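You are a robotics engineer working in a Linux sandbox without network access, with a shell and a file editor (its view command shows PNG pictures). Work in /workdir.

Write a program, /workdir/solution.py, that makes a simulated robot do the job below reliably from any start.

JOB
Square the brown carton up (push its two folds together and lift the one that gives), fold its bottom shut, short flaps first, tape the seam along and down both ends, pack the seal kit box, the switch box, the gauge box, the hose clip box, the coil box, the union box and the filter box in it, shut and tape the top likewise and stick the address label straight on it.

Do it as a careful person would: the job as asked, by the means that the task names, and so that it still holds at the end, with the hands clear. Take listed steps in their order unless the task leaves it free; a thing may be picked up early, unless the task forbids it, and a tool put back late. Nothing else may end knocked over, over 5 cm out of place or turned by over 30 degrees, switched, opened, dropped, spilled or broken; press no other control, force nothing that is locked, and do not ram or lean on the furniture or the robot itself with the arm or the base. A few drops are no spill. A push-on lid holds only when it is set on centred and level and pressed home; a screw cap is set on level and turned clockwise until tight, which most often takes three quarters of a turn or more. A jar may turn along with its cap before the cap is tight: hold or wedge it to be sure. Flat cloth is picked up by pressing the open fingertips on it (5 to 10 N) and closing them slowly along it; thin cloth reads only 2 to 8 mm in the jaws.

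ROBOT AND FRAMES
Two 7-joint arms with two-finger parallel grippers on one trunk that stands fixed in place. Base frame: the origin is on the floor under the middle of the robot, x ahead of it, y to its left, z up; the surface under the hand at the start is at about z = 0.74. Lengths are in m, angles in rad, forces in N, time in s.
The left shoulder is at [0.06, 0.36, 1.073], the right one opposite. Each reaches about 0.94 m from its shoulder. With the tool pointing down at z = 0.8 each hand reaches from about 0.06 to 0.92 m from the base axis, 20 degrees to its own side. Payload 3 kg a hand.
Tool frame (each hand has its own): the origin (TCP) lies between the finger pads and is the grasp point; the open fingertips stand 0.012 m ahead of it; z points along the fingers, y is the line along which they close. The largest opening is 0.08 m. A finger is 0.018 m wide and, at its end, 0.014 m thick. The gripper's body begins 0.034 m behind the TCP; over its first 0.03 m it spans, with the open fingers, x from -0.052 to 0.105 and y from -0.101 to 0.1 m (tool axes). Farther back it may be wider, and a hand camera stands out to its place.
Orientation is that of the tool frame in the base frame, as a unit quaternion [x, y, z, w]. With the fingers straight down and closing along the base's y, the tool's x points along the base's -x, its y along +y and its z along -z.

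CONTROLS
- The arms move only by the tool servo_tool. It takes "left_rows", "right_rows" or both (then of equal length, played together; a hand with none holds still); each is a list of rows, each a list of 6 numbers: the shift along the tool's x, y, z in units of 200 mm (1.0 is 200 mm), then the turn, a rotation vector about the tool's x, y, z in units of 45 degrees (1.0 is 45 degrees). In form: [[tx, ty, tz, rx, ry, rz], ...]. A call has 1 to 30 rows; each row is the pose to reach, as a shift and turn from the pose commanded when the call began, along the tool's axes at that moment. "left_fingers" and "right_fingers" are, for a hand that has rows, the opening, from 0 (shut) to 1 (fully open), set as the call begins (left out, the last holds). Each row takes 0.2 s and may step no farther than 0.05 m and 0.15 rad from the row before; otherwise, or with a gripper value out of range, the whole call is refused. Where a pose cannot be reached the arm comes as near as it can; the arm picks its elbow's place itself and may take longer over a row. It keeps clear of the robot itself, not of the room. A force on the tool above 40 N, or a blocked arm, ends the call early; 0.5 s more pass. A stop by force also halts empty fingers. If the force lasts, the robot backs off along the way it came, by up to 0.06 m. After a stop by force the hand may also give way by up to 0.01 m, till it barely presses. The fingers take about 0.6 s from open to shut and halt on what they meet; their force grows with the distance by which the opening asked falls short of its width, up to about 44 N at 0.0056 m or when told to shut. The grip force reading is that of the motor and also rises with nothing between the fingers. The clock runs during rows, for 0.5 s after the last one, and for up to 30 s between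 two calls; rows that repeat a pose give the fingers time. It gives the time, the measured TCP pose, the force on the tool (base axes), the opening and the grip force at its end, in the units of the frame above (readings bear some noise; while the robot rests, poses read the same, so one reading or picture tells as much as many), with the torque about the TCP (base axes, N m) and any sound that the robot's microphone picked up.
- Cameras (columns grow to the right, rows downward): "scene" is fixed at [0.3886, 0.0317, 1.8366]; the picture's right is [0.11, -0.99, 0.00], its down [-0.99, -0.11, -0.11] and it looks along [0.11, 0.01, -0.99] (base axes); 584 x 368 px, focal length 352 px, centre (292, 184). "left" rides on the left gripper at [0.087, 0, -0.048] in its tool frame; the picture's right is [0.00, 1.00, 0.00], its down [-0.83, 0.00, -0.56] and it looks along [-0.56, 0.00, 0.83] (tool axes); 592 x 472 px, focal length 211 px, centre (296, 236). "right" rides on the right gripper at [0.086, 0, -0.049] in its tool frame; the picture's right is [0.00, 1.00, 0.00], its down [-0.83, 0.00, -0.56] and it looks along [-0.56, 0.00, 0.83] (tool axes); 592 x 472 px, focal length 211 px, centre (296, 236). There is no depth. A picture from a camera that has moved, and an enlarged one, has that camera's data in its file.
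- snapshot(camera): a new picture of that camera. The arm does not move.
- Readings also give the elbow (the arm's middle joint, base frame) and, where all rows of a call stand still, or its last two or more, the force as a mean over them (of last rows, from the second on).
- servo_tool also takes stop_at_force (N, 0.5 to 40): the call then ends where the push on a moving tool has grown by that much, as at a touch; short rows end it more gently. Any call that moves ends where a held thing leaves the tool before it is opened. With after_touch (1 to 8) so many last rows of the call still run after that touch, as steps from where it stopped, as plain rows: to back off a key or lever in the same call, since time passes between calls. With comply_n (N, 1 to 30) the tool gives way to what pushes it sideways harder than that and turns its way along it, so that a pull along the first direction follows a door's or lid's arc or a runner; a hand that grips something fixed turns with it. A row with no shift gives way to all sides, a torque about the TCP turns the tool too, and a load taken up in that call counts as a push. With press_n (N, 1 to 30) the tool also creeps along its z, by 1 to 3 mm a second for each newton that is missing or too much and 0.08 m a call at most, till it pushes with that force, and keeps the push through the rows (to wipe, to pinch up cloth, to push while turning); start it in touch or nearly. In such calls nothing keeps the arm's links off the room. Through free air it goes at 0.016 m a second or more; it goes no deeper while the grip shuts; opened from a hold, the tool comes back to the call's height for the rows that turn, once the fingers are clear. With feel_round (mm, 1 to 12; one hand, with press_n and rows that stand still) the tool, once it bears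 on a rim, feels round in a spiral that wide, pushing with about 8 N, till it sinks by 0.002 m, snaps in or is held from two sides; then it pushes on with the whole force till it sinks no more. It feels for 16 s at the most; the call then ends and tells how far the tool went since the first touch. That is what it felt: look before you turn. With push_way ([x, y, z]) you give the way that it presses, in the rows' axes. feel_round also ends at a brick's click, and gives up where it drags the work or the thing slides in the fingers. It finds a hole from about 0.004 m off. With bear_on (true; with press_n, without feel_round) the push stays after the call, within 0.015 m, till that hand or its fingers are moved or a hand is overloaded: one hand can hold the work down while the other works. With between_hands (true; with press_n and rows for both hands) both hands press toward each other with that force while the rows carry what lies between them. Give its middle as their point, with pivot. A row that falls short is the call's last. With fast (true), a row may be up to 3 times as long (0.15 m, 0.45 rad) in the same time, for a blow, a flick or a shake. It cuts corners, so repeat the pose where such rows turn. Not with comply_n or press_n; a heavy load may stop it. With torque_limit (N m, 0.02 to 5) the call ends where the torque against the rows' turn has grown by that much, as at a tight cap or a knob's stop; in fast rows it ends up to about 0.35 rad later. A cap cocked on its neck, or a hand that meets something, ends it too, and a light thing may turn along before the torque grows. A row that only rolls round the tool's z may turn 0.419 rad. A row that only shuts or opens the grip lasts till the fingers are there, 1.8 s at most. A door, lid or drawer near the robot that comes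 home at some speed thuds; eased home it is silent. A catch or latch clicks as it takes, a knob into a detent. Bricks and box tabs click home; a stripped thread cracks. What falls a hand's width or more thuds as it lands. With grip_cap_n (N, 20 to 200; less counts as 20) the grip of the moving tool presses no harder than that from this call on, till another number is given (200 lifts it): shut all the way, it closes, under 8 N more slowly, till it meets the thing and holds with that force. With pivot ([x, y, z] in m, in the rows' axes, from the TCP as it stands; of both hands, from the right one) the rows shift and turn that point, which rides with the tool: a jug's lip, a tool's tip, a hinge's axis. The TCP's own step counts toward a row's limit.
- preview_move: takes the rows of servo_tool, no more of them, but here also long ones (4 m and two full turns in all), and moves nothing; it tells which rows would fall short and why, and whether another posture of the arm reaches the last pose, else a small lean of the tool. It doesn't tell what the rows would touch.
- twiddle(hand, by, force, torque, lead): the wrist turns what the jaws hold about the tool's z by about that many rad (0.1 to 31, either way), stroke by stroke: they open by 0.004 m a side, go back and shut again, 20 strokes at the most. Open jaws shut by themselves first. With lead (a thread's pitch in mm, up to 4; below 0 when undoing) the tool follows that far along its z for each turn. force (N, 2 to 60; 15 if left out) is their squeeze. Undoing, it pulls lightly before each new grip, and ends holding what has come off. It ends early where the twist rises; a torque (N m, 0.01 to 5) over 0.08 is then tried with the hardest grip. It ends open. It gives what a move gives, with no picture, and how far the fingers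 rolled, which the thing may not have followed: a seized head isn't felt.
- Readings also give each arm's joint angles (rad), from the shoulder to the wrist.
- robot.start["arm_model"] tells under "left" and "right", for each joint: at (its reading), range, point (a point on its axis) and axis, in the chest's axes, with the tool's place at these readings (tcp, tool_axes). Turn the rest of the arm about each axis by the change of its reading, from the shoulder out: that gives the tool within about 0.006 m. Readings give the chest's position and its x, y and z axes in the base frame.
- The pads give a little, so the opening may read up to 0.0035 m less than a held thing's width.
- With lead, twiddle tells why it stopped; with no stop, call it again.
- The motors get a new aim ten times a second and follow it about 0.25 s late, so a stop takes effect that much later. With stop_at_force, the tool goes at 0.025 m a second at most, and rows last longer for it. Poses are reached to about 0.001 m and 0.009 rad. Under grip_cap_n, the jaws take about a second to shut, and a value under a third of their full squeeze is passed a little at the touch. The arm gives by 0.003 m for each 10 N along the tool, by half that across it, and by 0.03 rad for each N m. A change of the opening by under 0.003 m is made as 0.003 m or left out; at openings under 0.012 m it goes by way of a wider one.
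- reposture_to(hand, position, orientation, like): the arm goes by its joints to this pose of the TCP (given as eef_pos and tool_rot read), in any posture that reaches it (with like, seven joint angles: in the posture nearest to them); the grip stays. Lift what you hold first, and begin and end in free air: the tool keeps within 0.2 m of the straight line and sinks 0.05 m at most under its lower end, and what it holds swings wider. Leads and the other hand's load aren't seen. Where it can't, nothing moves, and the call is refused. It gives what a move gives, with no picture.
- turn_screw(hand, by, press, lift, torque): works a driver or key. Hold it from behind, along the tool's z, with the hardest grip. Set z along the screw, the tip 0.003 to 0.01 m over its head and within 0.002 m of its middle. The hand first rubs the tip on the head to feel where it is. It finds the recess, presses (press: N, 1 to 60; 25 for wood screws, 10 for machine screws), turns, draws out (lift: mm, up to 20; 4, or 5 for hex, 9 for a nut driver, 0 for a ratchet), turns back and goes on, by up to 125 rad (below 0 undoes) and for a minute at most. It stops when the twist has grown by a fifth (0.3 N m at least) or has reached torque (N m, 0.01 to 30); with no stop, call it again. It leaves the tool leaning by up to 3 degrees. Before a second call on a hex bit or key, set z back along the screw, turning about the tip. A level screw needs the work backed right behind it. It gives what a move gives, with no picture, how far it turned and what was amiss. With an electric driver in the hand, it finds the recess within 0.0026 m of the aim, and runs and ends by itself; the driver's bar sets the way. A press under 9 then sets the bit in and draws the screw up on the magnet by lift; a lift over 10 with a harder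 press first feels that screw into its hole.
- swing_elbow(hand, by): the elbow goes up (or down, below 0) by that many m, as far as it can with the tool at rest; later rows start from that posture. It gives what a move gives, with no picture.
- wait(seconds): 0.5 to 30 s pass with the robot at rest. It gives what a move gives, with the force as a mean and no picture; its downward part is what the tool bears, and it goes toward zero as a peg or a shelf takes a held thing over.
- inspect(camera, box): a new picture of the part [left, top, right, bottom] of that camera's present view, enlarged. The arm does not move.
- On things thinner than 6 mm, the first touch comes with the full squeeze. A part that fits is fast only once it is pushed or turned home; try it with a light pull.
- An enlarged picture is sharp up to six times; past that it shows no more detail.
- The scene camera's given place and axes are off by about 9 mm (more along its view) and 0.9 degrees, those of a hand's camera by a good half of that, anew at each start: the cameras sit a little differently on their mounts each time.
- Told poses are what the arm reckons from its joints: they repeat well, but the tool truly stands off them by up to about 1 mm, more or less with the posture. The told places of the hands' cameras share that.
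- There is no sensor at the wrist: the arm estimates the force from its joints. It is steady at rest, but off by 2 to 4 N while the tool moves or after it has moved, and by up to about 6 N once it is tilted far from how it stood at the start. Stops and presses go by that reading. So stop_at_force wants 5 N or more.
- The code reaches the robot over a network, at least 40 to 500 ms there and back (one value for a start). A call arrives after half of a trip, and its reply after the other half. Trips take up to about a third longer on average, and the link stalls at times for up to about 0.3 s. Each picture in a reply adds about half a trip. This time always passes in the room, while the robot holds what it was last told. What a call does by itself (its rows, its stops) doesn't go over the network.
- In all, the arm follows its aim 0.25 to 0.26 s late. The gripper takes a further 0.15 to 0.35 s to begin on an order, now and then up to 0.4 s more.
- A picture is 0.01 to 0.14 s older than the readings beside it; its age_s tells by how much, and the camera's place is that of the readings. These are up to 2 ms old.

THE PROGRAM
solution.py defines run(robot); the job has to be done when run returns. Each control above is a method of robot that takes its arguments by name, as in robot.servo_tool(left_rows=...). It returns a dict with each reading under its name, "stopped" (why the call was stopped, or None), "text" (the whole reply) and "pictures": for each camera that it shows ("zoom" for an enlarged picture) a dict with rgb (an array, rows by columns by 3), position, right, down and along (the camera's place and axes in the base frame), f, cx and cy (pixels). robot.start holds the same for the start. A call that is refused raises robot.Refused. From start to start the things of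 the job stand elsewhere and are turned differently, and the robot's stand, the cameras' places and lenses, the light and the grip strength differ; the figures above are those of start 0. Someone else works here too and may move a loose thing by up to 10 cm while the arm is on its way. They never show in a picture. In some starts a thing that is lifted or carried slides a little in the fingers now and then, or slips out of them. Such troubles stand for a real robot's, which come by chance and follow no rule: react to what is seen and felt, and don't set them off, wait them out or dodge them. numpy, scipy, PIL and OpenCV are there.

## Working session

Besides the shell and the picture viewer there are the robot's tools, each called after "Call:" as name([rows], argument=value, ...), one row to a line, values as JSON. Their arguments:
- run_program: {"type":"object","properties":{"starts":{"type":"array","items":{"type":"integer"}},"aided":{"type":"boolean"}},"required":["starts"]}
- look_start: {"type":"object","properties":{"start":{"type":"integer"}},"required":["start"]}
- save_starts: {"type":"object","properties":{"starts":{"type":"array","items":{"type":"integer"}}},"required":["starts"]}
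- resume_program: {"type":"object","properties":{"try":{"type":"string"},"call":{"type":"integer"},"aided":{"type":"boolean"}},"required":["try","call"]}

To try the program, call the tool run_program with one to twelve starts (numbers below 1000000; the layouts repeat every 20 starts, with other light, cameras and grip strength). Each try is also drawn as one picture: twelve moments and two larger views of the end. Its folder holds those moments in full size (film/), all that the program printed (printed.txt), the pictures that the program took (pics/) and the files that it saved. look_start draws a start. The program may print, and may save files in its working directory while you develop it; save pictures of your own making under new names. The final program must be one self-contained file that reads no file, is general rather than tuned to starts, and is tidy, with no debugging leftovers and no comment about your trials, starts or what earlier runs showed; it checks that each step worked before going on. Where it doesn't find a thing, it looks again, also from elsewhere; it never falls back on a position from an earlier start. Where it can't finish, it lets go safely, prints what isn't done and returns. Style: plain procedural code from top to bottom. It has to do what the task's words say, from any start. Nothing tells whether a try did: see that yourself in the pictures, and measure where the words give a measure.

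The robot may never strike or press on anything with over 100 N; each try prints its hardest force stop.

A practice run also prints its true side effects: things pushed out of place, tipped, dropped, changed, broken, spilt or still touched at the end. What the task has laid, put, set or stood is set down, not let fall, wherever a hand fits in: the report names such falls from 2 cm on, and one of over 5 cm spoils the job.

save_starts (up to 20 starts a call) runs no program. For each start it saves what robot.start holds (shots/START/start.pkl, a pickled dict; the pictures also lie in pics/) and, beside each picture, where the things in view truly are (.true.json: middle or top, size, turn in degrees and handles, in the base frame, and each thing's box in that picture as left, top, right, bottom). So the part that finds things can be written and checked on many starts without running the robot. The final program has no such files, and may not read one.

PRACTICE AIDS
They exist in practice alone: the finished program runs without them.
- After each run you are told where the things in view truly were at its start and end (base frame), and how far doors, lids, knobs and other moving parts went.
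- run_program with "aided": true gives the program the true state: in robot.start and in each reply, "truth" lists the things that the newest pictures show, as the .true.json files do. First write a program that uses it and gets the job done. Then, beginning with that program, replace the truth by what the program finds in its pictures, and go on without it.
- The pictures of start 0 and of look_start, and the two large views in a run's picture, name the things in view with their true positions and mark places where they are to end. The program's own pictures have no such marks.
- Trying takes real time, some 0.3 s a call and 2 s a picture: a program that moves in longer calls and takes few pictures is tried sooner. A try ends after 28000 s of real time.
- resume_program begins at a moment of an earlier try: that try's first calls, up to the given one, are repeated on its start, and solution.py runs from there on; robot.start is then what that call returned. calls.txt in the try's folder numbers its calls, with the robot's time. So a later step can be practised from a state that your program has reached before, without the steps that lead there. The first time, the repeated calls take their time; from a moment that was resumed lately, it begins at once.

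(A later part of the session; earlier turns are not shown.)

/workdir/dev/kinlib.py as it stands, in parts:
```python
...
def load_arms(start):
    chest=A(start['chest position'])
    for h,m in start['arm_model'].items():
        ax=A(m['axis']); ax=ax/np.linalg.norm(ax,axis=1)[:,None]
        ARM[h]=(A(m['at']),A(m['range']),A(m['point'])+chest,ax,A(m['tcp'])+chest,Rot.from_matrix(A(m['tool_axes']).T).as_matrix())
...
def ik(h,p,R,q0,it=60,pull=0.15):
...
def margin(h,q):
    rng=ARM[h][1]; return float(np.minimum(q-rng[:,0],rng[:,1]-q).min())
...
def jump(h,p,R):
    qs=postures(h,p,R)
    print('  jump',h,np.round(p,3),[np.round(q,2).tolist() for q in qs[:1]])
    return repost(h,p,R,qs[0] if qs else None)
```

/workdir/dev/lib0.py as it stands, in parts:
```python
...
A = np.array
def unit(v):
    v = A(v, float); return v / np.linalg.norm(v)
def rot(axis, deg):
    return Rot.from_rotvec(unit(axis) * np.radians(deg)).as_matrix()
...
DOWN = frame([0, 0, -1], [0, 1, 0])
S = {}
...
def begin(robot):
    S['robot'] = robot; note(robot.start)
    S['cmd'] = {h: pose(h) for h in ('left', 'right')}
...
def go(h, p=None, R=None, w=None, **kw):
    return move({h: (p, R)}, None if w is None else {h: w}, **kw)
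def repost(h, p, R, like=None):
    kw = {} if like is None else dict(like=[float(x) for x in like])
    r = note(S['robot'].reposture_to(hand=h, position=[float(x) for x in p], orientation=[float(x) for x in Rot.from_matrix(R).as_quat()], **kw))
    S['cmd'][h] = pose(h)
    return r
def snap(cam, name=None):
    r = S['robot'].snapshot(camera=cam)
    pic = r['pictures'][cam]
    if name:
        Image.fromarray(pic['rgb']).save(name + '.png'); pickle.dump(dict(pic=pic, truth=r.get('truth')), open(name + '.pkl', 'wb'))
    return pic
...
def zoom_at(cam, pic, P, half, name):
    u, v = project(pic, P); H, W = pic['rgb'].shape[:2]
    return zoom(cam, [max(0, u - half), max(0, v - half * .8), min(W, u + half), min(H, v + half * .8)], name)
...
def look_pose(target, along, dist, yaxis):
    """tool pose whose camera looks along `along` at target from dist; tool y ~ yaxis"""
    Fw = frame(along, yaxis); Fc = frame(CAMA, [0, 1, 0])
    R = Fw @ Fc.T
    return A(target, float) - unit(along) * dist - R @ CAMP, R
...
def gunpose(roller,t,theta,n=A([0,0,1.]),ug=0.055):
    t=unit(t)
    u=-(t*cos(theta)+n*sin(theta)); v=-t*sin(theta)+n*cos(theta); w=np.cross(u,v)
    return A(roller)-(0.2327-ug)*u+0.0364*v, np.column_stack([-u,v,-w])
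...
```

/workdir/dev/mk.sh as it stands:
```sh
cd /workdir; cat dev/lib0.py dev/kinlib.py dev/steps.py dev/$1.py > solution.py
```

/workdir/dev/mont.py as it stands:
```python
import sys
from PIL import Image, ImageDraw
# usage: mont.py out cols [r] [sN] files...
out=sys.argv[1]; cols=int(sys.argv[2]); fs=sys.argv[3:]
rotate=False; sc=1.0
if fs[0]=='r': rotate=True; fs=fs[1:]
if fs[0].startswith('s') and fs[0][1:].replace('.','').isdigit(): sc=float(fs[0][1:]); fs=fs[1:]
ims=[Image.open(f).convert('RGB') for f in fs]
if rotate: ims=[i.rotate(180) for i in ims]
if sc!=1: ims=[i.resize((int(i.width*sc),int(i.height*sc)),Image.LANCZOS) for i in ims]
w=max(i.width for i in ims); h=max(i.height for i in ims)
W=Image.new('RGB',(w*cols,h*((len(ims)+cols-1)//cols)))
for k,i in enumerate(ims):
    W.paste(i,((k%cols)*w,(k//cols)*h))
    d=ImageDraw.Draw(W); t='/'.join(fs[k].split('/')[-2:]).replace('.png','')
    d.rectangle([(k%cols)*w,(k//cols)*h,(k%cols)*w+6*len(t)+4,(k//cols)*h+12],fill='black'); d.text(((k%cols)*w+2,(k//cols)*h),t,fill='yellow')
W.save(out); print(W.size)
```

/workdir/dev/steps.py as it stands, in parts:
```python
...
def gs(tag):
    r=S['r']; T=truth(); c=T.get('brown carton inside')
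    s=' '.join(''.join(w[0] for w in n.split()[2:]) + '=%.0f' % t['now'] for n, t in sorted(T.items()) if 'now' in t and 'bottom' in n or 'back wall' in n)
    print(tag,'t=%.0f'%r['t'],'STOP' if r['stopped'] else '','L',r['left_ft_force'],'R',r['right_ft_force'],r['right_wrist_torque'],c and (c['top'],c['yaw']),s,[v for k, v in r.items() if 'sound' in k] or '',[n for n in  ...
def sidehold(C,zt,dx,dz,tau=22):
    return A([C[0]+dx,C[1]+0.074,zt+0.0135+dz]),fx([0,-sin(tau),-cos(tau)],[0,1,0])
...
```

View /workdir/tmp/m.png

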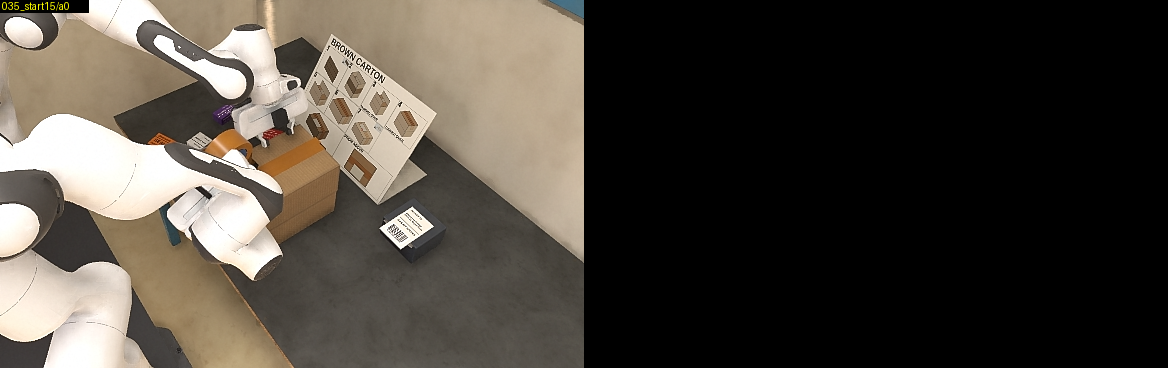

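```bash
cd /workdir; head -22 runs/035_start15/printed.txt; tail -25 runs/035_start15/calls.txt
```

```text
  jump left [ 0.639 -0.052  1.004] [[0.56, 0.46, 0.0, 1.67, 0.44, 0.85, -1.27]]
hold t=362  L [-1.1, 3.0, 7.5] R [1.3, -1.4, 23.2] [0.43, 0.21, -0.13] ([0.595, -0.125, 0.921], 0.0) bbf=90 bw=92 fbf=90 lbf=90 rbf=90  
top3 t=366  L [-1.6, 2.8, 8.4] R [1.6, -0.4, 9.2] [0.41, -0.58, -0.05] ([0.595, -0.126, 0.921], 0.0) bbf=90 bw=92 fbf=90 lbf=90 rbf=90  
top4 t=371  L [-1.4, 2.3, 8.2] R [0.1, -1.7, -2.0] [0.49, -0.13, -0.08] ([0.595, -0.126, 0.921], 0.0) bbf=90 bw=92 fbf=90 lbf=90 rbf=90  
corner t=372  L [-1.5, 2.5, 8.2] R [-1.1, -1.0, 8.5] [0.17, -1.05, 0.05] ([0.595, -0.126, 0.921], 0.0) bbf=90 bw=92 fbf=90 lbf=90 rbf=90  
dn0 t=374  L [-1.5, 2.6, 8.2] R [-3.3, -0.2, 9.3] [0.06, -1.11, -0.25] ([0.595, -0.126, 0.921], 0.0) bbf=90 bw=92 fbf=90 lbf=90 rbf=90  
dn1 t=376  L [-1.3, 2.7, 8.1] R [-2.7, 0.2, 9.2] [0.15, -1.42, -0.02] ([0.595, -0.126, 0.921], 0.0) bbf=90 bw=92 fbf=90 lbf=90 rbf=90  
  off right  [ 0.0007 -0.0009 -0.0012] 0.091
dn2 t=377  L [-1.5, 3.6, 8.3] R [-0.8, -1.7, 13.5] [-0.04, -2.74, -0.21] ([0.595, -0.126, 0.921], 0.0) bbf=90 bw=92 fbf=90 lbf=90 rbf=90  
46 t=379  L [-1.4, 4.4, 7.7] R [-3.6, -3.2, 17.3] [0.11, -3.29, -0.75] ([0.596, -0.125, 0.921], 0.0) bbf=90 bw=92 fbf=90 lbf=90 rbf=90  
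52 t=381  L [-1.4, 4.5, 7.9] R [-4.0, -2.6, 18.2] [0.31, -3.23, -0.53] ([0.596, -0.125, 0.921], 0.0) bbf=90 bw=92 fbf=90 lbf=90 rbf=90  
58 t=382  L [-1.1, 4.5, 7.9] R [-5.7, -1.8, 23.1] [0.82, -3.76, -0.23] ([0.596, -0.125, 0.921], 0.0) bbf=90 bw=92 fbf=90 lbf=90 rbf=90  
64 t=383  L [-0.7, 4.3, 7.3] R [-5.5, -2.2, 26.1] [0.86, -3.99, -0.36] ([0.596, -0.125, 0.921], 0.0) bbf=90 bw=92 fbf=90 lbf=90 rbf=90  
0.01 t=385  L [-0.5, 3.1, 7.5] R [2.9, -2.1, 20.9] [1.12, -4.03, -0.12] ([0.596, -0.126, 0.921], 0.0) bbf=90 bw=92 fbf=90 lbf=90 rbf=90  
0.02 t=386  L [-1.0, 3.0, 7.8] R [3.9, -2.7, 20.4] [1.17, -3.94, -0.08] ([0.596, -0.126, 0.921], 0.0) bbf=90 bw=92 fbf=90 lbf=90 rbf=90  
0.04 t=388  L [-0.7, 3.0, 7.8] R [2.8, -1.6, 19.0] [1.09, -3.68, -0.02] ([0.596, -0.126, 0.921], 0.0) bbf=90 bw=92 fbf=90 lbf=90 rbf=90  
  off right  [ 0.0124 -0.0002 -0.0113] 0.092
away t=392  L [-0.9, 1.9, 7.9] R [-2.1, -0.3, -6.9] [0.2, 0.32, -0.42] ([0.596, -0.126, 0.921], 0.0) bbf=90 bw=92 fbf=90 lbf=90 rbf=90  
away t=394  L [-1.5, 3.0, 8.5] R [-1.1, 0.4, -5.6] [0.21, 0.28, -0.15] ([0.596, -0.126, 0.921], 0.0) bbf=90 bw=92 fbf=90 lbf=90 rbf=90  
free t=396  L [0.0, 2.9, -1.8] R [-1.6, -0.4, -5.6] [0.23, 0.26, -0.21] ([0.596, -0.126, 0.921], 0.0) bbf=90 bw=92 fbf=90 lbf=90 rbf=90  
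  jump left [ 0.795 -0.081  1.017] []
Traceback (most recent call last):
138 356.3 s reposture_to
139 356.4 s snapshot
140 356.6 s inspect
141 357.4 s servo_tool
142 358.6 s reposture_to
143 360.4 s servo_tool
144 362.4 s servo_tool
145 366.2 s servo_tool
146 370.7 s servo_tool
147 372.5 s servo_tool
148 373.9 s servo_tool
149 375.5 s servo_tool
150 377.2 s servo_tool
151 379.2 s servo_tool
152 380.6 s servo_tool
153 382.0 s servo_tool
154 383.3 s servo_tool
155 384.9 s servo_tool
156 386.3 s servo_tool
157 388.2 s servo_tool
158 388.3 s snapshot
159 391.6 s servo_tool
160 393.6 s servo_tool
161 396.3 s servo_tool
162 397.9 s servo_tool
```

View /workdir/runs/035_start15/film.png

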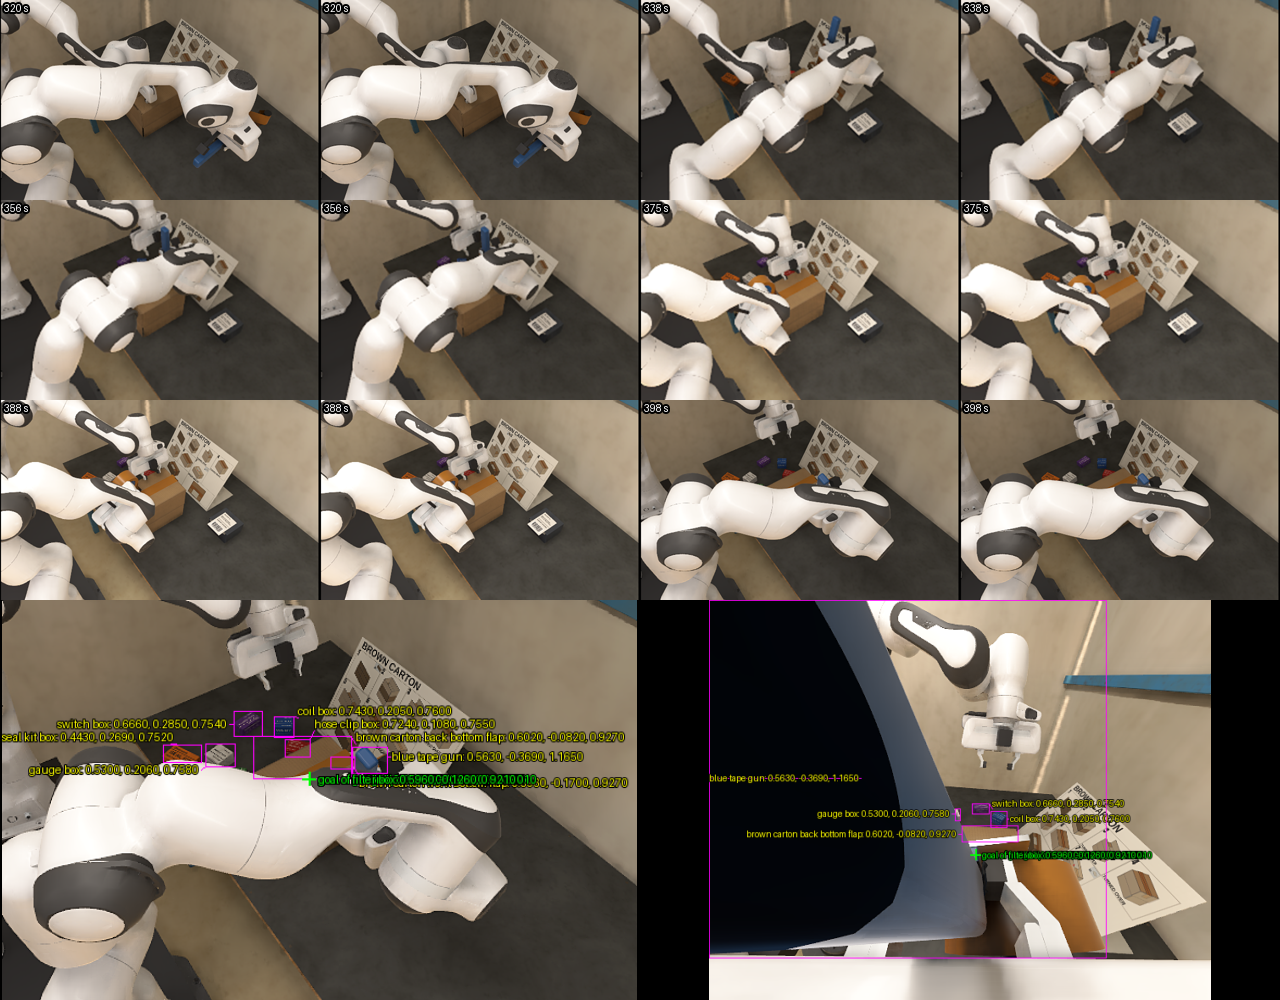

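```bash
cd /workdir; cat >> dev/steps.py <<'E'
def tour(C,z,tag):
    h='left'
    go(h,[0.55,C[1]+0.2,1.12])
    P=A([C[0]+0.12,C[1],z]); jump(h,A([C[0]+0.13,C[1],z+0.09]),rot(Z,170)@DOWN if 0 else rot(Z,-170)@DOWN)
    pic=snap(h); zoom_at(h,pic,P,110,tag+'0')
    go(h,[0.55,C[1]+0.1,1.15])
    P=A([C[0]-0.12,C[1],z]); jump(h,A([C[0]-0.17,C[1],z+0.09]),DOWN)
    pic=snap(h); zoom_at(h,pic,P,110,tag+'1')
    go(h,[C[0],C[1],z+0.2]); pic=snap(h,tag+'2')
E
cat > dev/p13.py <<'E'
def run(robot):
    begin(robot); load_arms(robot.start)
    C=A([0.599,-0.1255]); zt=0.930
    go('right',S['cmd']['right'][0]+[0,-0.15,0.0])
    tour(C,zt-0.02,'b')
E
sh dev/mk.sh p13
```

```text
(no output)
```

Call:
resume_program(try="035_start15", call=162, aided=true)

```text
start 15: the program crashed; ended at 401 s after 3 calls; force stops 0; side effects: pk gun is still touched; picture: runs/036_start15/film.png
truly, at the start (base frame, m): brown carton middle [0.56, -0.115, 0.742], turned -90.0 degrees; seal kit box middle [0.443, 0.269, 0.752], turned -68.0 degrees; brown carton inside top [0.515, -0.115, 0.828], turned -90.0 degrees; switch box middle [0.666, 0.285, 0.754], turned -169.0 degrees; gauge box middle [0.53, 0.206, 0.758], turned 104.0 degrees; hose clip box middle [0.724, 0.108, 0.755], turned -52.0 degrees; coil box middle [0.743, 0.205, 0.76], turned 144.0 degrees; union box middle [0.534, 0.112, 0.753], turned -128.0 degrees; filter box middle [0.737, 0.017, 0.759], turned 18.0 degrees; address label middle [0.79, -0.4, 0.815], turned -90.0 degrees; brown carton back wall middle [0.56, -0.285, 0.752], turned to 178.0 degrees (shut 90.0, open 0.0); brown carton back bottom flap middle [0.466, -0.285, 0.752], turned to 0.0 degrees (shut 90.0, open 0.0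); brown carton back top flap middle [0.654, -0.285, 0.752], turned to 0.0 degrees (shut 90.0, open 0.0); brown carton front bottom flap middle [0.466, -0.115, 0.742], turned to 0.0 degrees (shut 90.0, open 0.0); brown carton left wall middle [0.56, -0.08, 0.749], turned to 2.0 degrees (shut 90.0, open 0.0); brown carton left bottom flap middle [0.47, -0.08, 0.749], turned to 0.0 degrees (shut 90.0, open 0.0)
truly, at the end (base frame, m): brown carton middle [0.596, -0.213, 0.876], turned 0.0 degrees; seal kit box middle [0.443, 0.269, 0.752], turned -68.0 degrees; brown carton inside top [0.596, -0.126, 0.921], turned 0.0 degrees; switch box middle [0.666, 0.285, 0.754], turned -169.0 degrees; gauge box middle [0.53, 0.206, 0.758], turned 104.0 degrees; hose clip box middle [0.724, 0.108, 0.755], turned -52.0 degrees; coil box middle [0.743, 0.205, 0.76], turned 144.0 degrees; union box middle [0.534, 0.112, 0.753], turned -128.0 degrees; filter box middle [0.737, 0.017, 0.759], turned 18.0 degrees; address label middle [0.79, -0.4, 0.815], turned -90.0 degrees; blue tape gun middle [0.562, -0.52, 1.165], turned 48.0 degrees; brown carton back bottom flap middle [0.602, -0.082, 0.927], turned to 90.3 degrees (shut 90.0, open 0.0); brown carton back wall middle [0.601, -0.039, 0.876], turned to 92.3 degrees (shut 90.0, open 0.0); brown carton left bottom flap middle [0.52, -0.128, 0.923], turned to 90.1 degrees (shut 90.0, open 0.0); brown carton right bottom flap middle [0.678, -0.124, 0.923], turned to 90.2 degrees (shut 90.0, open 0.0); brown carton front bottom flap middle [0.596, -0.17, 0.927], turned to 90.2 degrees (shut 90.0, open 0.0)
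truly, parts that move: brown carton back wall turns from 90 (shut) to 0 (open) degrees: 178 at the start, 92.3 to 178 on the way, 92.3 at the end; brown carton back bottom flap turns from 90 (shut) to 0 (open) degrees: 0 at the start, 0 to 90.3 on the way, 90.3 at the end; brown carton back top flap turns from 90 (shut) to 0 (open) degrees: 0 at the start, 0 to 0 on the way, 0 at the end; brown carton front bottom flap turns from 90 (shut) to 0 (open) degrees: 0 at the start, 0 to 90.3 on the way, 90.2 at the end; brown carton left wall turns from 90 (shut) to 0 (open) degrees: 2 at the start, 2 to 87.7 on the way, 87.7 at the end; brown carton left bottom flap turns from 90 (shut) to 0 (open) degrees: 0 at the start, 0 to 90.2 on the way, 90.1 at the end; brown carton right bottom flap turns from 90 (shut) to 0 (open) degrees: 90 at the start, 90 to 90.3 on the way, 90.2 at the end; brown carton right wall turns from 90 (shut) to 0 (open) degrees: 87.7 at the start, 87.7 to 87.7 on the way, 87.7 at the end
  jump left [ 0.729 -0.126  1.   ] []
Traceback (most recent call last):
  File "solution.py", line 337, in run
    tour(C,zt-0.02,'b')
    ~~~~^^^^^^^^^^^^^^^
  File "solution.py", line 327, in tour
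    P=A([C[0]+0.12,C[1],z]); jump(h,A([C[0]+0.13,C[1],z+0.09]),rot(Z,170)@DOWN if 0 else rot(Z,-170)@DOWN)
                             ~~~~^^^^^^^^^^^^^^^^^^^^^^^^^^^^^^^^^^^^^^^^^^^^^^^^^^^^^^^^^^^^^^^^^^^^^^^^^
  File "solution.py", line 181, in jump
    return repost(h,p,R,qs[0] if qs else None)
  File "solution.py", line 74, in repost
    r = note(S['robot'].reposture_to(hand=h, position=[float(x) for x in p], orientation=[float(x) for x in Rot.from_matrix(R).as_quat()], **kw))
             ~~~~~~~~~~~~~~~~~~~~~~~^^^^^^^^^^^^^^^^^^^^^^^^^^^^^^^^^^^^^^^^^^^^^^^^^^^^^^^^^^^^^^^^^^^^^^^^^^^^^^^^^^^^^^^^^^^^^^^^^^^^^^^^^^^^
Refused: it found no way there; nothing moved
```

```bash
cd /workdir; python dev/mont.py tmp/m.png 2 runs/036_start15/[ab]?.png runs/036_start15/film/11*
```

```text
Traceback (most recent call last):
  File "/workdir/dev/mont.py", line 8, in <module>
    ims=[Image.open(f).convert('RGB') for f in fs]
         ~~~~~~~~~~^^^
FileNotFoundError: [Errno 2] No such file or directory: 'runs/036_start15/[ab]?.png'
```

View /workdir/tmp/m.png

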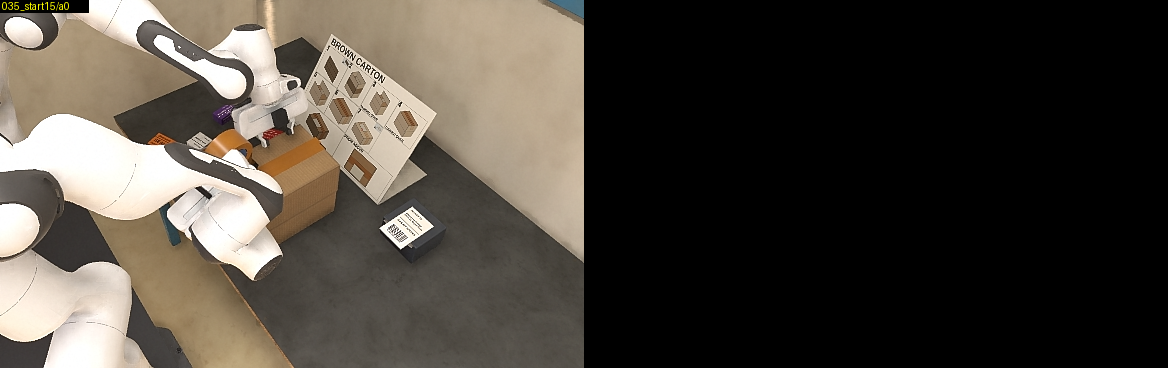

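```bash
cd /workdir; cat >> dev/steps.py <<'E'
def peek(h,cam,P,name,half=110):
    best=None; al=unit(A(P)-cam); d=np.linalg.norm(A(P)-cam); q0=S['r'][h+'_joint angles']
    y0=unit(np.cross(al,Z+[0.01,0,0]))
    for roll in range(0,360,30):
        p,R=look_pose(P,al,d,rot(al,roll)@y0)
        if p[2]<cam[2]-0.07: continue
        for qq in (q0,[0.3,0.3,0,2,0,1.2,-0.8]):
            q,e=ik(h,p,R,qq,it=40)
            sc=min(margin(h,q),0.4)-R[2,2]*0.3
            if e<0.002 and (best is None or sc>best[0]): best=(sc,p,R,q)
    if best is None: print('no peek',cam); return
    try: repost(h,*best[1:])
    except Exception as e: print('refused',cam); return
    pic=snap(h); zoom_at(h,pic,P,half,name)
def tour(C,z,tag):
    h='left'; C=A([C[0],C[1],z])
    go(h,[0.55,C[1]+0.2,1.12]); peek(h,C+[0.2,0.14,0.12],C+[0.12,0,0],tag+'0',80)
    go(h,[0.55,C[1]+0.2,1.15]); peek(h,C+[-0.26,0.05,0.12],C+[-0.12,0,0],tag+'1')
    go(h,[0.5,C[1]+0.1,1.15]); peek(h,C+[-0.05,0.05,0.25],C,tag+'2',140)
E
sh dev/mk.sh p13
```

```text
(no output)
```

Call:
resume_program(try="035_start15", call=162, aided=true)

```text
start 15: the program ran to its end; ended at 414 s after 10 calls; force stops 0; side effects: pk gun is still touched; picture: runs/037_start15/film.png
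truly, at the start (base frame, m): brown carton middle [0.56, -0.115, 0.742], turned -90.0 degrees; seal kit box middle [0.443, 0.269, 0.752], turned -68.0 degrees; brown carton inside top [0.515, -0.115, 0.828], turned -90.0 degrees; switch box middle [0.666, 0.285, 0.754], turned -169.0 degrees; gauge box middle [0.53, 0.206, 0.758], turned 104.0 degrees; hose clip box middle [0.724, 0.108, 0.755], turned -52.0 degrees; coil box middle [0.743, 0.205, 0.76], turned 144.0 degrees; union box middle [0.534, 0.112, 0.753], turned -128.0 degrees; filter box middle [0.737, 0.017, 0.759], turned 18.0 degrees; address label middle [0.79, -0.4, 0.815], turned -90.0 degrees; brown carton back wall middle [0.56, -0.285, 0.752], turned to 178.0 degrees (shut 90.0, open 0.0); brown carton back bottom flap middle [0.466, -0.285, 0.752], turned to 0.0 degrees (shut 90.0, open 0.0); brown carton back top flap middle [0.654, -0.285, 0.752], turned to 0.0 degrees (shut 90.0, open 0.0); brown carton front bottom flap middle [0.466, -0.115, 0.742], turned to 0.0 degrees (shut 90.0, open 0.0); brown carton left wall middle [0.56, -0.08, 0.749], turned to 2.0 degrees (shut 90.0, open 0.0); brown carton left bottom flap middle [0.47, -0.08, 0.749], turned to 0.0 degrees (shut 90.0, open 0.0)
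truly, at the end (base frame, m): brown carton middle [0.596, -0.213, 0.876], turned 0.0 degrees; seal kit box middle [0.443, 0.269, 0.752], turned -68.0 degrees; brown carton inside top [0.596, -0.126, 0.921], turned 0.0 degrees; switch box middle [0.666, 0.285, 0.754], turned -169.0 degrees; gauge box middle [0.53, 0.206, 0.758], turned 104.0 degrees; hose clip box middle [0.724, 0.108, 0.755], turned -52.0 degrees; coil box middle [0.743, 0.205, 0.76], turned 144.0 degrees; union box middle [0.534, 0.112, 0.753], turned -128.0 degrees; filter box middle [0.737, 0.017, 0.759], turned 18.0 degrees; address label middle [0.79, -0.4, 0.815], turned -90.0 degrees; blue tape gun middle [0.563, -0.52, 1.165], turned 48.0 degrees; brown carton left bottom flap middle [0.52, -0.128, 0.923], turned to 90.1 degrees (shut 90.0, open 0.0); brown carton back bottom flap middle [0.602, -0.082, 0.927], turned to 90.3 degrees (shut 90.0, open 0.0); brown carton front bottom flap middle [0.596, -0.17, 0.927], turned to 90.2 degrees (shut 90.0, open 0.0); brown carton back wall middle [0.601, -0.039, 0.876], turned to 92.3 degrees (shut 90.0, open 0.0); brown carton left wall middle [0.477, -0.127, 0.876], turned to 87.7 degrees (shut 90.0, open 0.0)
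truly, parts that move: brown carton back wall turns from 90 (shut) to 0 (open) degrees: 178 at the start, 92.3 to 178 on the way, 92.3 at the end; brown carton back bottom flap turns from 90 (shut) to 0 (open) degrees: 0 at the start, 0 to 90.3 on the way, 90.3 at the end; brown carton back top flap turns from 90 (shut) to 0 (open) degrees: 0 at the start, 0 to 0.7 on the way, 0.7 at the end; brown carton front bottom flap turns from 90 (shut) to 0 (open) degrees: 0 at the start, 0 to 90.2 on the way, 90.2 at the end; brown carton left wall turns from 90 (shut) to 0 (open) degrees: 2 at the start, 2 to 87.7 on the way, 87.7 at the end; brown carton left bottom flap turns from 90 (shut) to 0 (open) degrees: 0 at the start, 0 to 90.1 on the way, 90.1 at the end; brown carton right bottom flap turns from 90 (shut) to 0 (open) degrees: 90.2 at the start, 90.2 to 90.2 on the way, 90.2 at the end; brown carton right wall turns from 90 (shut) to 0 (open) degrees: 87.7 at the start, 87.7 to 87.7 on the way, 87.7 at the end
no peek [ 0.549  -0.0755  1.16  ]
```

```bash
cd /workdir; python dev/mont.py tmp/m.png 2 runs/037_start15/[ab]?.png runs/037_start15/film/11*
```

```text
(1280, 944)
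```

View /workdir/tmp/m.png

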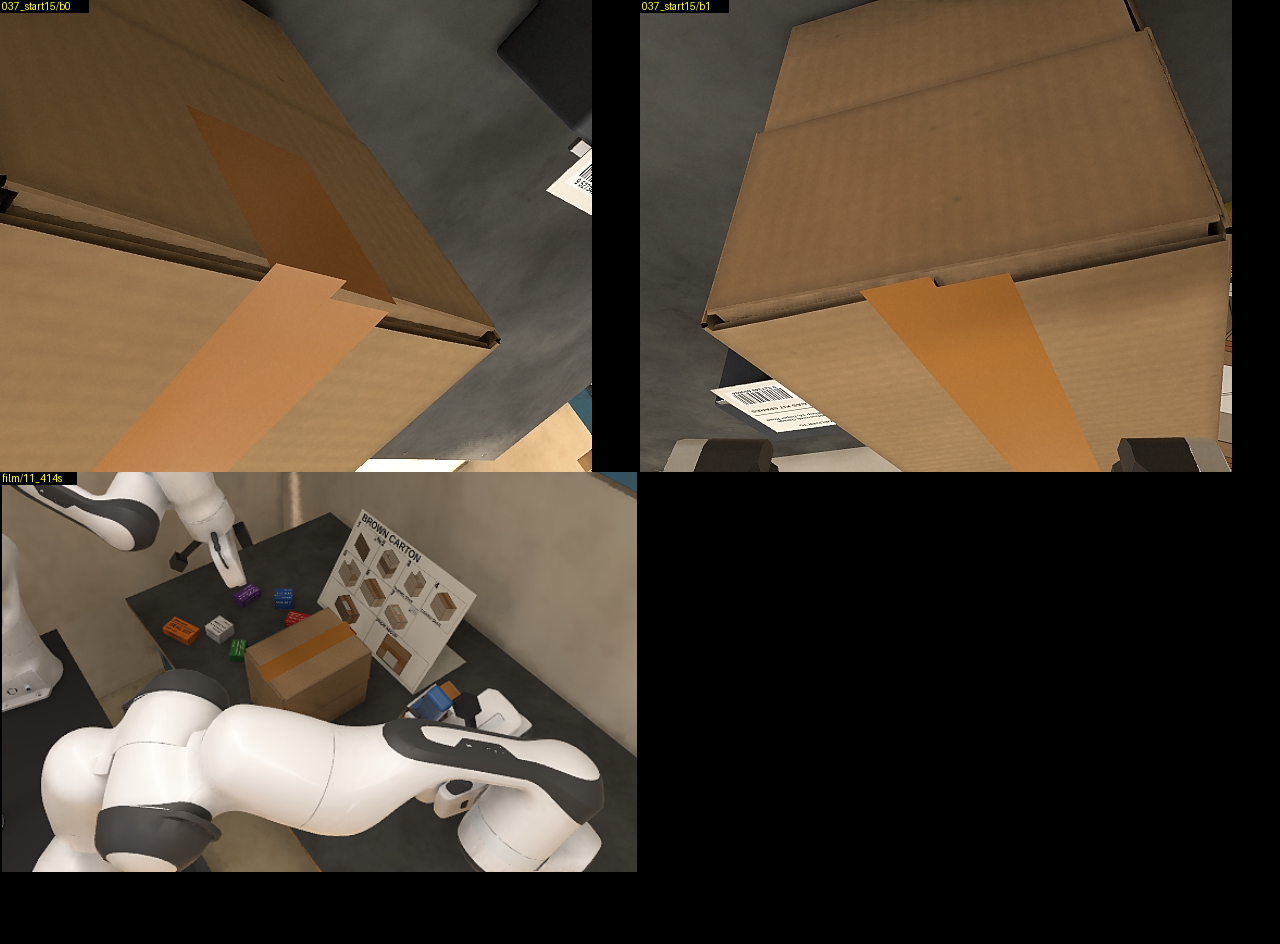

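```bash
cd /workdir; cat > dev/p13.py <<'E'
def run(robot):
    begin(robot); load_arms(robot.start)
    C=A([0.599,-0.1255]); zt=0.930; t=[-1,0,0]; r=0.0115
    G=lambda x,z,th:gunpose([C[0]+x,C[1],z],t,th)
    def shot(n):
        pic=snap('left'); zoom_at('left',pic,[C[0]+0.05,C[1],zt+0.02],130,n); gs(n)
    go('right',*G(0.04,zt+r+0.012,85),step=0.003); shot('a0')
    go('right',*G(0.02,zt+r+0.025,85),step=0.003); shot('a1')
    go('right',*G(-0.02,zt+r+0.05,85),step=0.003); shot('a2')
    go('right',*G(-0.02,zt+r+0.05,120),turn=0.04); shot('a3')
E
sh dev/mk.sh p13
```

```text
(no output)
```

Call:
resume_program(try="034_start15", call=140, aided=true)

```text
start 15: the program ran to its end; ended at 369 s after 12 calls; force stops 0; side effects: pk gun is still touched; picture: runs/038_start15/film.png
truly, at the start (base frame, m): brown carton middle [0.56, -0.115, 0.742], turned -90.0 degrees; seal kit box middle [0.443, 0.269, 0.752], turned -68.0 degrees; brown carton inside top [0.515, -0.115, 0.828], turned -90.0 degrees; switch box middle [0.666, 0.285, 0.754], turned -169.0 degrees; gauge box middle [0.53, 0.206, 0.758], turned 104.0 degrees; hose clip box middle [0.724, 0.108, 0.755], turned -52.0 degrees; coil box middle [0.743, 0.205, 0.76], turned 144.0 degrees; union box middle [0.534, 0.112, 0.753], turned -128.0 degrees; filter box middle [0.737, 0.017, 0.759], turned 18.0 degrees; address label middle [0.79, -0.4, 0.815], turned -90.0 degrees; brown carton back wall middle [0.56, -0.285, 0.752], turned to 178.0 degrees (shut 90.0, open 0.0); brown carton back bottom flap middle [0.466, -0.285, 0.752], turned to 0.0 degrees (shut 90.0, open 0.0); brown carton back top flap middle [0.654, -0.285, 0.752], turned to 0.0 degrees (shut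 90.0, open 0.0); brown carton front bottom flap middle [0.466, -0.115, 0.742], turned to 0.0 degrees (shut 90.0, open 0.0); brown carton left wall middle [0.56, -0.08, 0.749], turned to 2.0 degrees (shut 90.0, open 0.0); brown carton left bottom flap middle [0.47, -0.08, 0.749], turned to 0.0 degrees (shut 90.0, open 0.0)
truly, at the end (base frame, m): brown carton middle [0.596, -0.212, 0.876], turned 0.0 degrees; seal kit box middle [0.443, 0.269, 0.752], turned -68.0 degrees; brown carton inside top [0.595, -0.125, 0.921], turned 0.0 degrees; switch box middle [0.666, 0.285, 0.754], turned -169.0 degrees; gauge box middle [0.53, 0.206, 0.758], turned 104.0 degrees; hose clip box middle [0.724, 0.108, 0.755], turned -52.0 degrees; coil box middle [0.743, 0.205, 0.76], turned 144.0 degrees; union box middle [0.534, 0.112, 0.753], turned -128.0 degrees; filter box middle [0.737, 0.017, 0.759], turned 18.0 degrees; address label middle [0.79, -0.4, 0.815], turned -90.0 degrees; blue tape gun middle [0.694, -0.128, 1.077], turned -180.0 degrees; brown carton back bottom flap middle [0.602, -0.082, 0.927], turned to 90.3 degrees (shut 90.0, open 0.0); brown carton right bottom flap middle [0.677, -0.123, 0.923], turned to 90.1 degrees (shut 90.0, open 0.0); brown carton back wall middle [0.601, -0.039, 0.876], turned to 92.3 degrees (shut 90.0, open 0.0); brown carton right wall middle [0.721, -0.124, 0.876], turned to 87.7 degrees (shut 90.0, open 0.0); brown carton front bottom flap middle [0.596, -0.169, 0.927], turned to 90.3 degrees (shut 90.0, open 0.0)
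truly, parts that move: brown carton back wall turns from 90 (shut) to 0 (open) degrees: 178 at the start, 92.3 to 178 on the way, 92.3 at the end; brown carton back bottom flap turns from 90 (shut) to 0 (open) degrees: 0 at the start, 0 to 90.3 on the way, 90.3 at the end; brown carton back top flap turns from 90 (shut) to 0 (open) degrees: 0 at the start, 0 to 0 on the way, 0 at the end; brown carton front bottom flap turns from 90 (shut) to 0 (open) degrees: 0 at the start, 0 to 90.3 on the way, 90.3 at the end; brown carton left wall turns from 90 (shut) to 0 (open) degrees: 2 at the start, 2 to 2 on the way, 2 at the end; brown carton left bottom flap turns from 90 (shut) to 0 (open) degrees: 0 at the start, 0 to 90 on the way, 90 at the end; brown carton right bottom flap turns from 90 (shut) to 0 (open) degrees: 90 at the start, 90 to 90.1 on the way, 90.1 at the end; brown carton right wall turns from 90 (shut) to 0 (open) degrees: 87.7 at the start, 87.7 to 87.7 on the way, 87.7 at the end
a0 t=358  L [1.1, 1.4, -1.5] R [-1.8, -0.1, -6.8] [0.41, 0.36, -0.26] ([0.595, -0.125, 0.921], 0.0) bbf=90 bw=92 fbf=90 lbf=90 rbf=90  
a1 t=361  L [1.3, 1.2, -1.8] R [-1.2, -1.5, -6.4] [0.35, 0.29, -0.3] ([0.595, -0.125, 0.921], 0.0) bbf=90 bw=92 fbf=90 lbf=90 rbf=90  
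a2 t=365  L [1.0, 2.0, -2.5] R [-0.3, -0.8, -5.9] [0.33, 0.23, -0.11] ([0.595, -0.125, 0.921], 0.0) bbf=90 bw=92 fbf=90 lbf=90 rbf=90  
a3 t=369  L [0.2, 3.2, -2.2] R [-2.3, -1.4, -4.7] [0.16, 0.07, -0.27] ([0.595, -0.125, 0.921], 0.0) bbf=90 bw=92 fbf=90 lbf=90 rbf=90
```

```bash
cd /workdir; python dev/mont.py tmp/m.png 2 r runs/038_start15/[ab]?.png; cat runs/038_start15/printed.txt
```

```text
(1184, 944)
a0 t=358  L [1.1, 1.4, -1.5] R [-1.8, -0.1, -6.8] [0.41, 0.36, -0.26] ([0.595, -0.125, 0.921], 0.0) bbf=90 bw=92 fbf=90 lbf=90 rbf=90  
a1 t=361  L [1.3, 1.2, -1.8] R [-1.2, -1.5, -6.4] [0.35, 0.29, -0.3] ([0.595, -0.125, 0.921], 0.0) bbf=90 bw=92 fbf=90 lbf=90 rbf=90  
a2 t=365  L [1.0, 2.0, -2.5] R [-0.3, -0.8, -5.9] [0.33, 0.23, -0.11] ([0.595, -0.125, 0.921], 0.0) bbf=90 bw=92 fbf=90 lbf=90 rbf=90  
a3 t=369  L [0.2, 3.2, -2.2] R [-2.3, -1.4, -4.7] [0.16, 0.07, -0.27] ([0.595, -0.125, 0.921], 0.0) bbf=90 bw=92 fbf=90 lbf=90 rbf=90  
```

View /workdir/tmp/m.png

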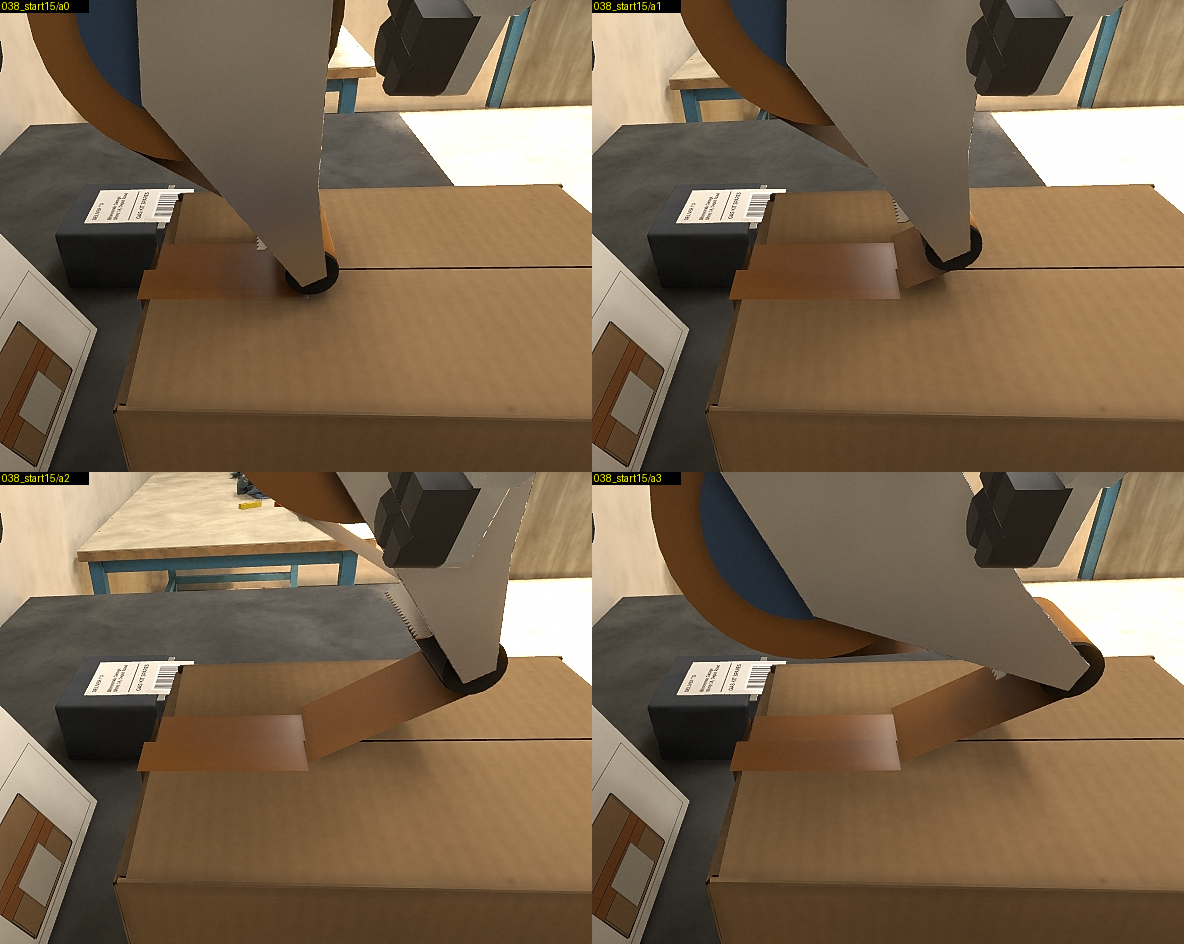

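```bash
cd /workdir
cat > dev/p13.py <<'E'
def run(robot):
    begin(robot); load_arms(robot.start)
    C=A([0.599,-0.1255]); zt=0.930; t=[-1,0,0]; r=0.0115
    G=lambda x,z,th:gunpose([C[0]+x,C[1],z],t,th)
    go('right',*G(0.04,zt+r-0.001,85))
    jump('left',*sidehold(C,zt,0.04,0.06)); go('left',*sidehold(C,zt,0.04,0.008),w=0.06,step=0.01); go('left',*sidehold(C,zt,0.04,-0.007),step=0.002); gs('hold')
    go('right',*G(-0.04,zt+r-0.001,70),step=0.008); gs('top3')
    go('right',*G(-0.115,zt+r-0.001,40),step=0.008,turn=0.05); gs('top4')
    W=-0.1235-r
    go('right',*G(W-0.012,zt+r,36),step=0.005); gs('beyond')
    go('right',*G(W-0.012,zt-0.014,36),step=0.005); gs('below'); T0=S['r']['right_wrist_torque'][1]
    x=W-0.006
    for k in range(8):
        go('right',*G(x,zt-0.014,36),step=0.003); gs('in %.3f'%(x-W))
        if abs(S['r']['right_wrist_torque'][1]-T0)>0.35: break
        x+=0.002
    go('right',*G(x,zt-0.035,36),step=0.005); gs('dn1')
    go('right',*G(x,zt-0.06,36),step=0.005); gs('dn2')
    for th in (42,48,54,60):
        go('right',*G(x-max(0,th-48)*0.00045,zt-0.06,th),turn=0.03); gs(th)
    go('right',*G(W-0.03,zt-0.06,50),step=0.003); gs('off')
    go('left',*sidehold(C,zt,0.04,0.06),step=0.01); gs('free')
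    go('left',[0.5,C[1]+0.2,1.1]); peek('left',A([C[0]-0.15,C[1]+0.2,zt+0.03]),A([C[0]-0.13,C[1],zt-0.04]),'a0',90)
    go('right',*G(W-0.05,zt-0.03,50),step=0.005); pic=snap('left'); zoom_at('left',pic,A([C[0]-0.13,C[1],zt-0.04]),90,'a1')
E
sh dev/mk.sh p13
```

```text
(no output)
```

Call:
resume_program(try="034_start15", call=140, aided=true)

```text
start 15: the program ran to its end; ended at 401 s after 25 calls; force stops 0; side effects: pk gun is still touched; picture: runs/039_start15/film.png
truly, at the start (base frame, m): brown carton middle [0.56, -0.115, 0.742], turned -90.0 degrees; seal kit box middle [0.443, 0.269, 0.752], turned -68.0 degrees; brown carton inside top [0.515, -0.115, 0.828], turned -90.0 degrees; switch box middle [0.666, 0.285, 0.754], turned -169.0 degrees; gauge box middle [0.53, 0.206, 0.758], turned 104.0 degrees; hose clip box middle [0.724, 0.108, 0.755], turned -52.0 degrees; coil box middle [0.743, 0.205, 0.76], turned 144.0 degrees; union box middle [0.534, 0.112, 0.753], turned -128.0 degrees; filter box middle [0.737, 0.017, 0.759], turned 18.0 degrees; address label middle [0.79, -0.4, 0.815], turned -90.0 degrees; brown carton back wall middle [0.56, -0.285, 0.752], turned to 178.0 degrees (shut 90.0, open 0.0); brown carton back bottom flap middle [0.466, -0.285, 0.752], turned to 0.0 degrees (shut 90.0, open 0.0); brown carton back top flap middle [0.654, -0.285, 0.752], turned to 0.0 degrees (shut 90.0, open 0.0); brown carton front bottom flap middle [0.466, -0.115, 0.742], turned to 0.0 degrees (shut 90.0, open 0.0); brown carton left wall middle [0.56, -0.08, 0.749], turned to 2.0 degrees (shut 90.0, open 0.0); brown carton left bottom flap middle [0.47, -0.08, 0.749], turned to 0.0 degrees (shut 90.0,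 open 0.0)
truly, at the end (base frame, m): brown carton middle [0.603, -0.212, 0.876], turned 2.0 degrees; seal kit box middle [0.443, 0.269, 0.752], turned -68.0 degrees; brown carton inside top [0.6, -0.125, 0.921], turned 2.0 degrees; switch box middle [0.666, 0.285, 0.754], turned -169.0 degrees; gauge box middle [0.53, 0.206, 0.758], turned 104.0 degrees; hose clip box middle [0.724, 0.108, 0.755], turned -52.0 degrees; coil box middle [0.743, 0.205, 0.76], turned 144.0 degrees; union box middle [0.534, 0.112, 0.753], turned -128.0 degrees; address label middle [0.79, -0.4, 0.815], turned -90.0 degrees; blue tape gun middle [0.367, -0.128, 1.033], turned 0.0 degrees; brown carton left bottom flap middle [0.525, -0.13, 0.923], turned to 90.0 degrees (shut 90.0, open 0.0); brown carton left wall middle [0.482, -0.13, 0.876], turned to 87.8 degrees (shut 90.0, open 0.0); brown carton back bottom flap middle [0.605, -0.082, 0.927], turned to 90.2 degrees (shut 90.0, open 0.0); brown carton back wall middle [0.603, -0.038, 0.876], turned to 92.2 degrees (shut 90.0, open 0.0); brown carton front bottom flap middle [0.602, -0.169, 0.927], turned to 90.2 degrees (shut 90.0, open 0.0); brown carton left top flap middle [0.482, -0.13, 0.787], turned to -0.0 degrees (shut 90.0, open 0.0)
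truly, parts that move: brown carton back wall turns from 90 (shut) to 0 (open) degrees: 178 at the start, 92.2 to 178 on the way, 92.2 at the end; brown carton back bottom flap turns from 90 (shut) to 0 (open) degrees: 0 at the start, 0 to 90.3 on the way, 90.2 at the end; brown carton back top flap turns from 90 (shut) to 0 (open) degrees: 0 at the start, 0 to 1.5 on the way, 1.5 at the end; brown carton front bottom flap turns from 90 (shut) to 0 (open) degrees: 0 at the start, 0 to 90.3 on the way, 90.2 at the end; brown carton left wall turns from 90 (shut) to 0 (open) degrees: 2 at the start, 2 to 87.8 on the way, 87.8 at the end; brown carton left bottom flap turns from 90 (shut) to 0 (open) degrees: 0 at the start, 0 to 90.1 on the way, 90 at the end; brown carton right bottom flap turns from 90 (shut) to 0 (open) degrees: 90 at the start, 90 to 90.2 on the way, 90 at the end; brown carton right wall turns from 90 (shut) to 0 (open) degrees: 87.7 at the start, 87.7 to 87.8 on the way, 87.8 at the end
  jump left [ 0.639 -0.052  1.004] [[0.56, 0.46, 0.0, 1.67, 0.44, 0.85, -1.27]]
hold t=364  L [-2.2, 2.9, 9.5] R [1.6, -0.1, 24.1] [0.24, 0.25, -0.04] ([0.595, -0.125, 0.921], 0.0) bbf=90 bw=92 fbf=90 lbf=90 rbf=90  
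top3 t=367  L [-2.4, 2.0, 9.8] R [1.4, -0.4, 11.0] [0.3, -0.64, 0.01] ([0.595, -0.126, 0.921], 0.0) bbf=90 bw=92 fbf=90 lbf=90 rbf=90  
top4 t=372  L [-3.1, 2.2, 10.5] R [1.4, -1.2, -1.4] [0.39, -0.15, 0.05] ([0.595, -0.126, 0.921], 0.0) bbf=90 bw=92 fbf=90 lbf=90 rbf=90  
beyond t=375  L [-2.7, 1.6, 9.8] R [-0.2, -1.7, -6.4] [0.4, 0.39, -0.02] ([0.596, -0.126, 0.921], 0.0) bbf=90 bw=92 fbf=90 lbf=90 rbf=90  
below t=376  L [-2.6, 1.8, 10.3] R [-1.0, -0.2, -4.4] [0.13, 0.41, -0.07] ([0.596, -0.126, 0.921], 0.0) bbf=90 bw=92 fbf=90 lbf=90 rbf=90  
in -0.006 t=378  L [-2.7, 2.0, 10.4] R [-1.9, 0.2, -5.6] [0.16, 0.39, -0.2] ([0.596, -0.126, 0.921], 0.0) bbf=90 bw=92 fbf=90 lbf=90 rbf=90  
in -0.004 t=378  L [-2.3, 1.6, 10.3] R [-4.1, 0.5, -4.9] [0.17, 0.8, -0.27] ([0.596, -0.126, 0.921], 1.0) bbf=90 bw=92 fbf=90 lbf=90 rbf=90  
dn1 t=380  L [-2.3, 1.8, 10.3] R [-2.0, -0.4, -3.0] [0.12, 0.58, 0.1] ([0.596, -0.126, 0.921], 1.0) bbf=90 bw=92 fbf=90 lbf=90 rbf=90  
dn2 t=382  L [-2.1, 1.6, 10.1] R [-3.2, -1.0, -3.9] [0.18, 0.63, 0.02] ([0.596, -0.126, 0.921], 1.0) bbf=90 bw=92 fbf=90 lbf=90 rbf=90  
42 t=383  L [-1.9, 1.7, 9.9] R [-4.3, -1.5, -6.9] [0.21, 0.6, -0.42] ([0.596, -0.126, 0.921], 1.0) bbf=90 bw=92 fbf=90 lbf=90 rbf=90  
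48 t=384  L [0.1, 0.8, 8.8] R [-4.2, -1.3, -6.8] [0.33, 0.61, -0.36] ([0.596, -0.126, 0.921], 1.0) bbf=90 bw=92 fbf=90 lbf=90 rbf=90  
54 t=386  L [1.5, 1.8, 9.1] R [-8.2, -1.2, -2.7] [0.19, 0.68, -0.58] ([0.598, -0.126, 0.921], 1.0) bbf=90 bw=92 fbf=90 lbf=90 rbf=90  
60 t=387  L [5.5, 2.2, 8.0] R [-13.9, -0.4, 1.2] [0.12, 0.96, -0.55] ([0.601, -0.125, 0.921], 2.0) bbf=90 bw=92 fbf=90 lbf=90 rbf=90  
off t=391  L [3.5, 1.7, 8.4] R [0.9, -0.3, -5.6] [0.39, 0.35, 0.04] ([0.601, -0.125, 0.921], 2.0) bbf=90 bw=92 fbf=90 lbf=90 rbf=90  
free t=393  L [0.3, 1.4, -2.3] R [1.0, -0.2, -5.4] [0.35, 0.33, 0.02] ([0.6, -0.125, 0.921], 2.0) bbf=90 bw=92 fbf=90 lbf=90 rbf=90
```

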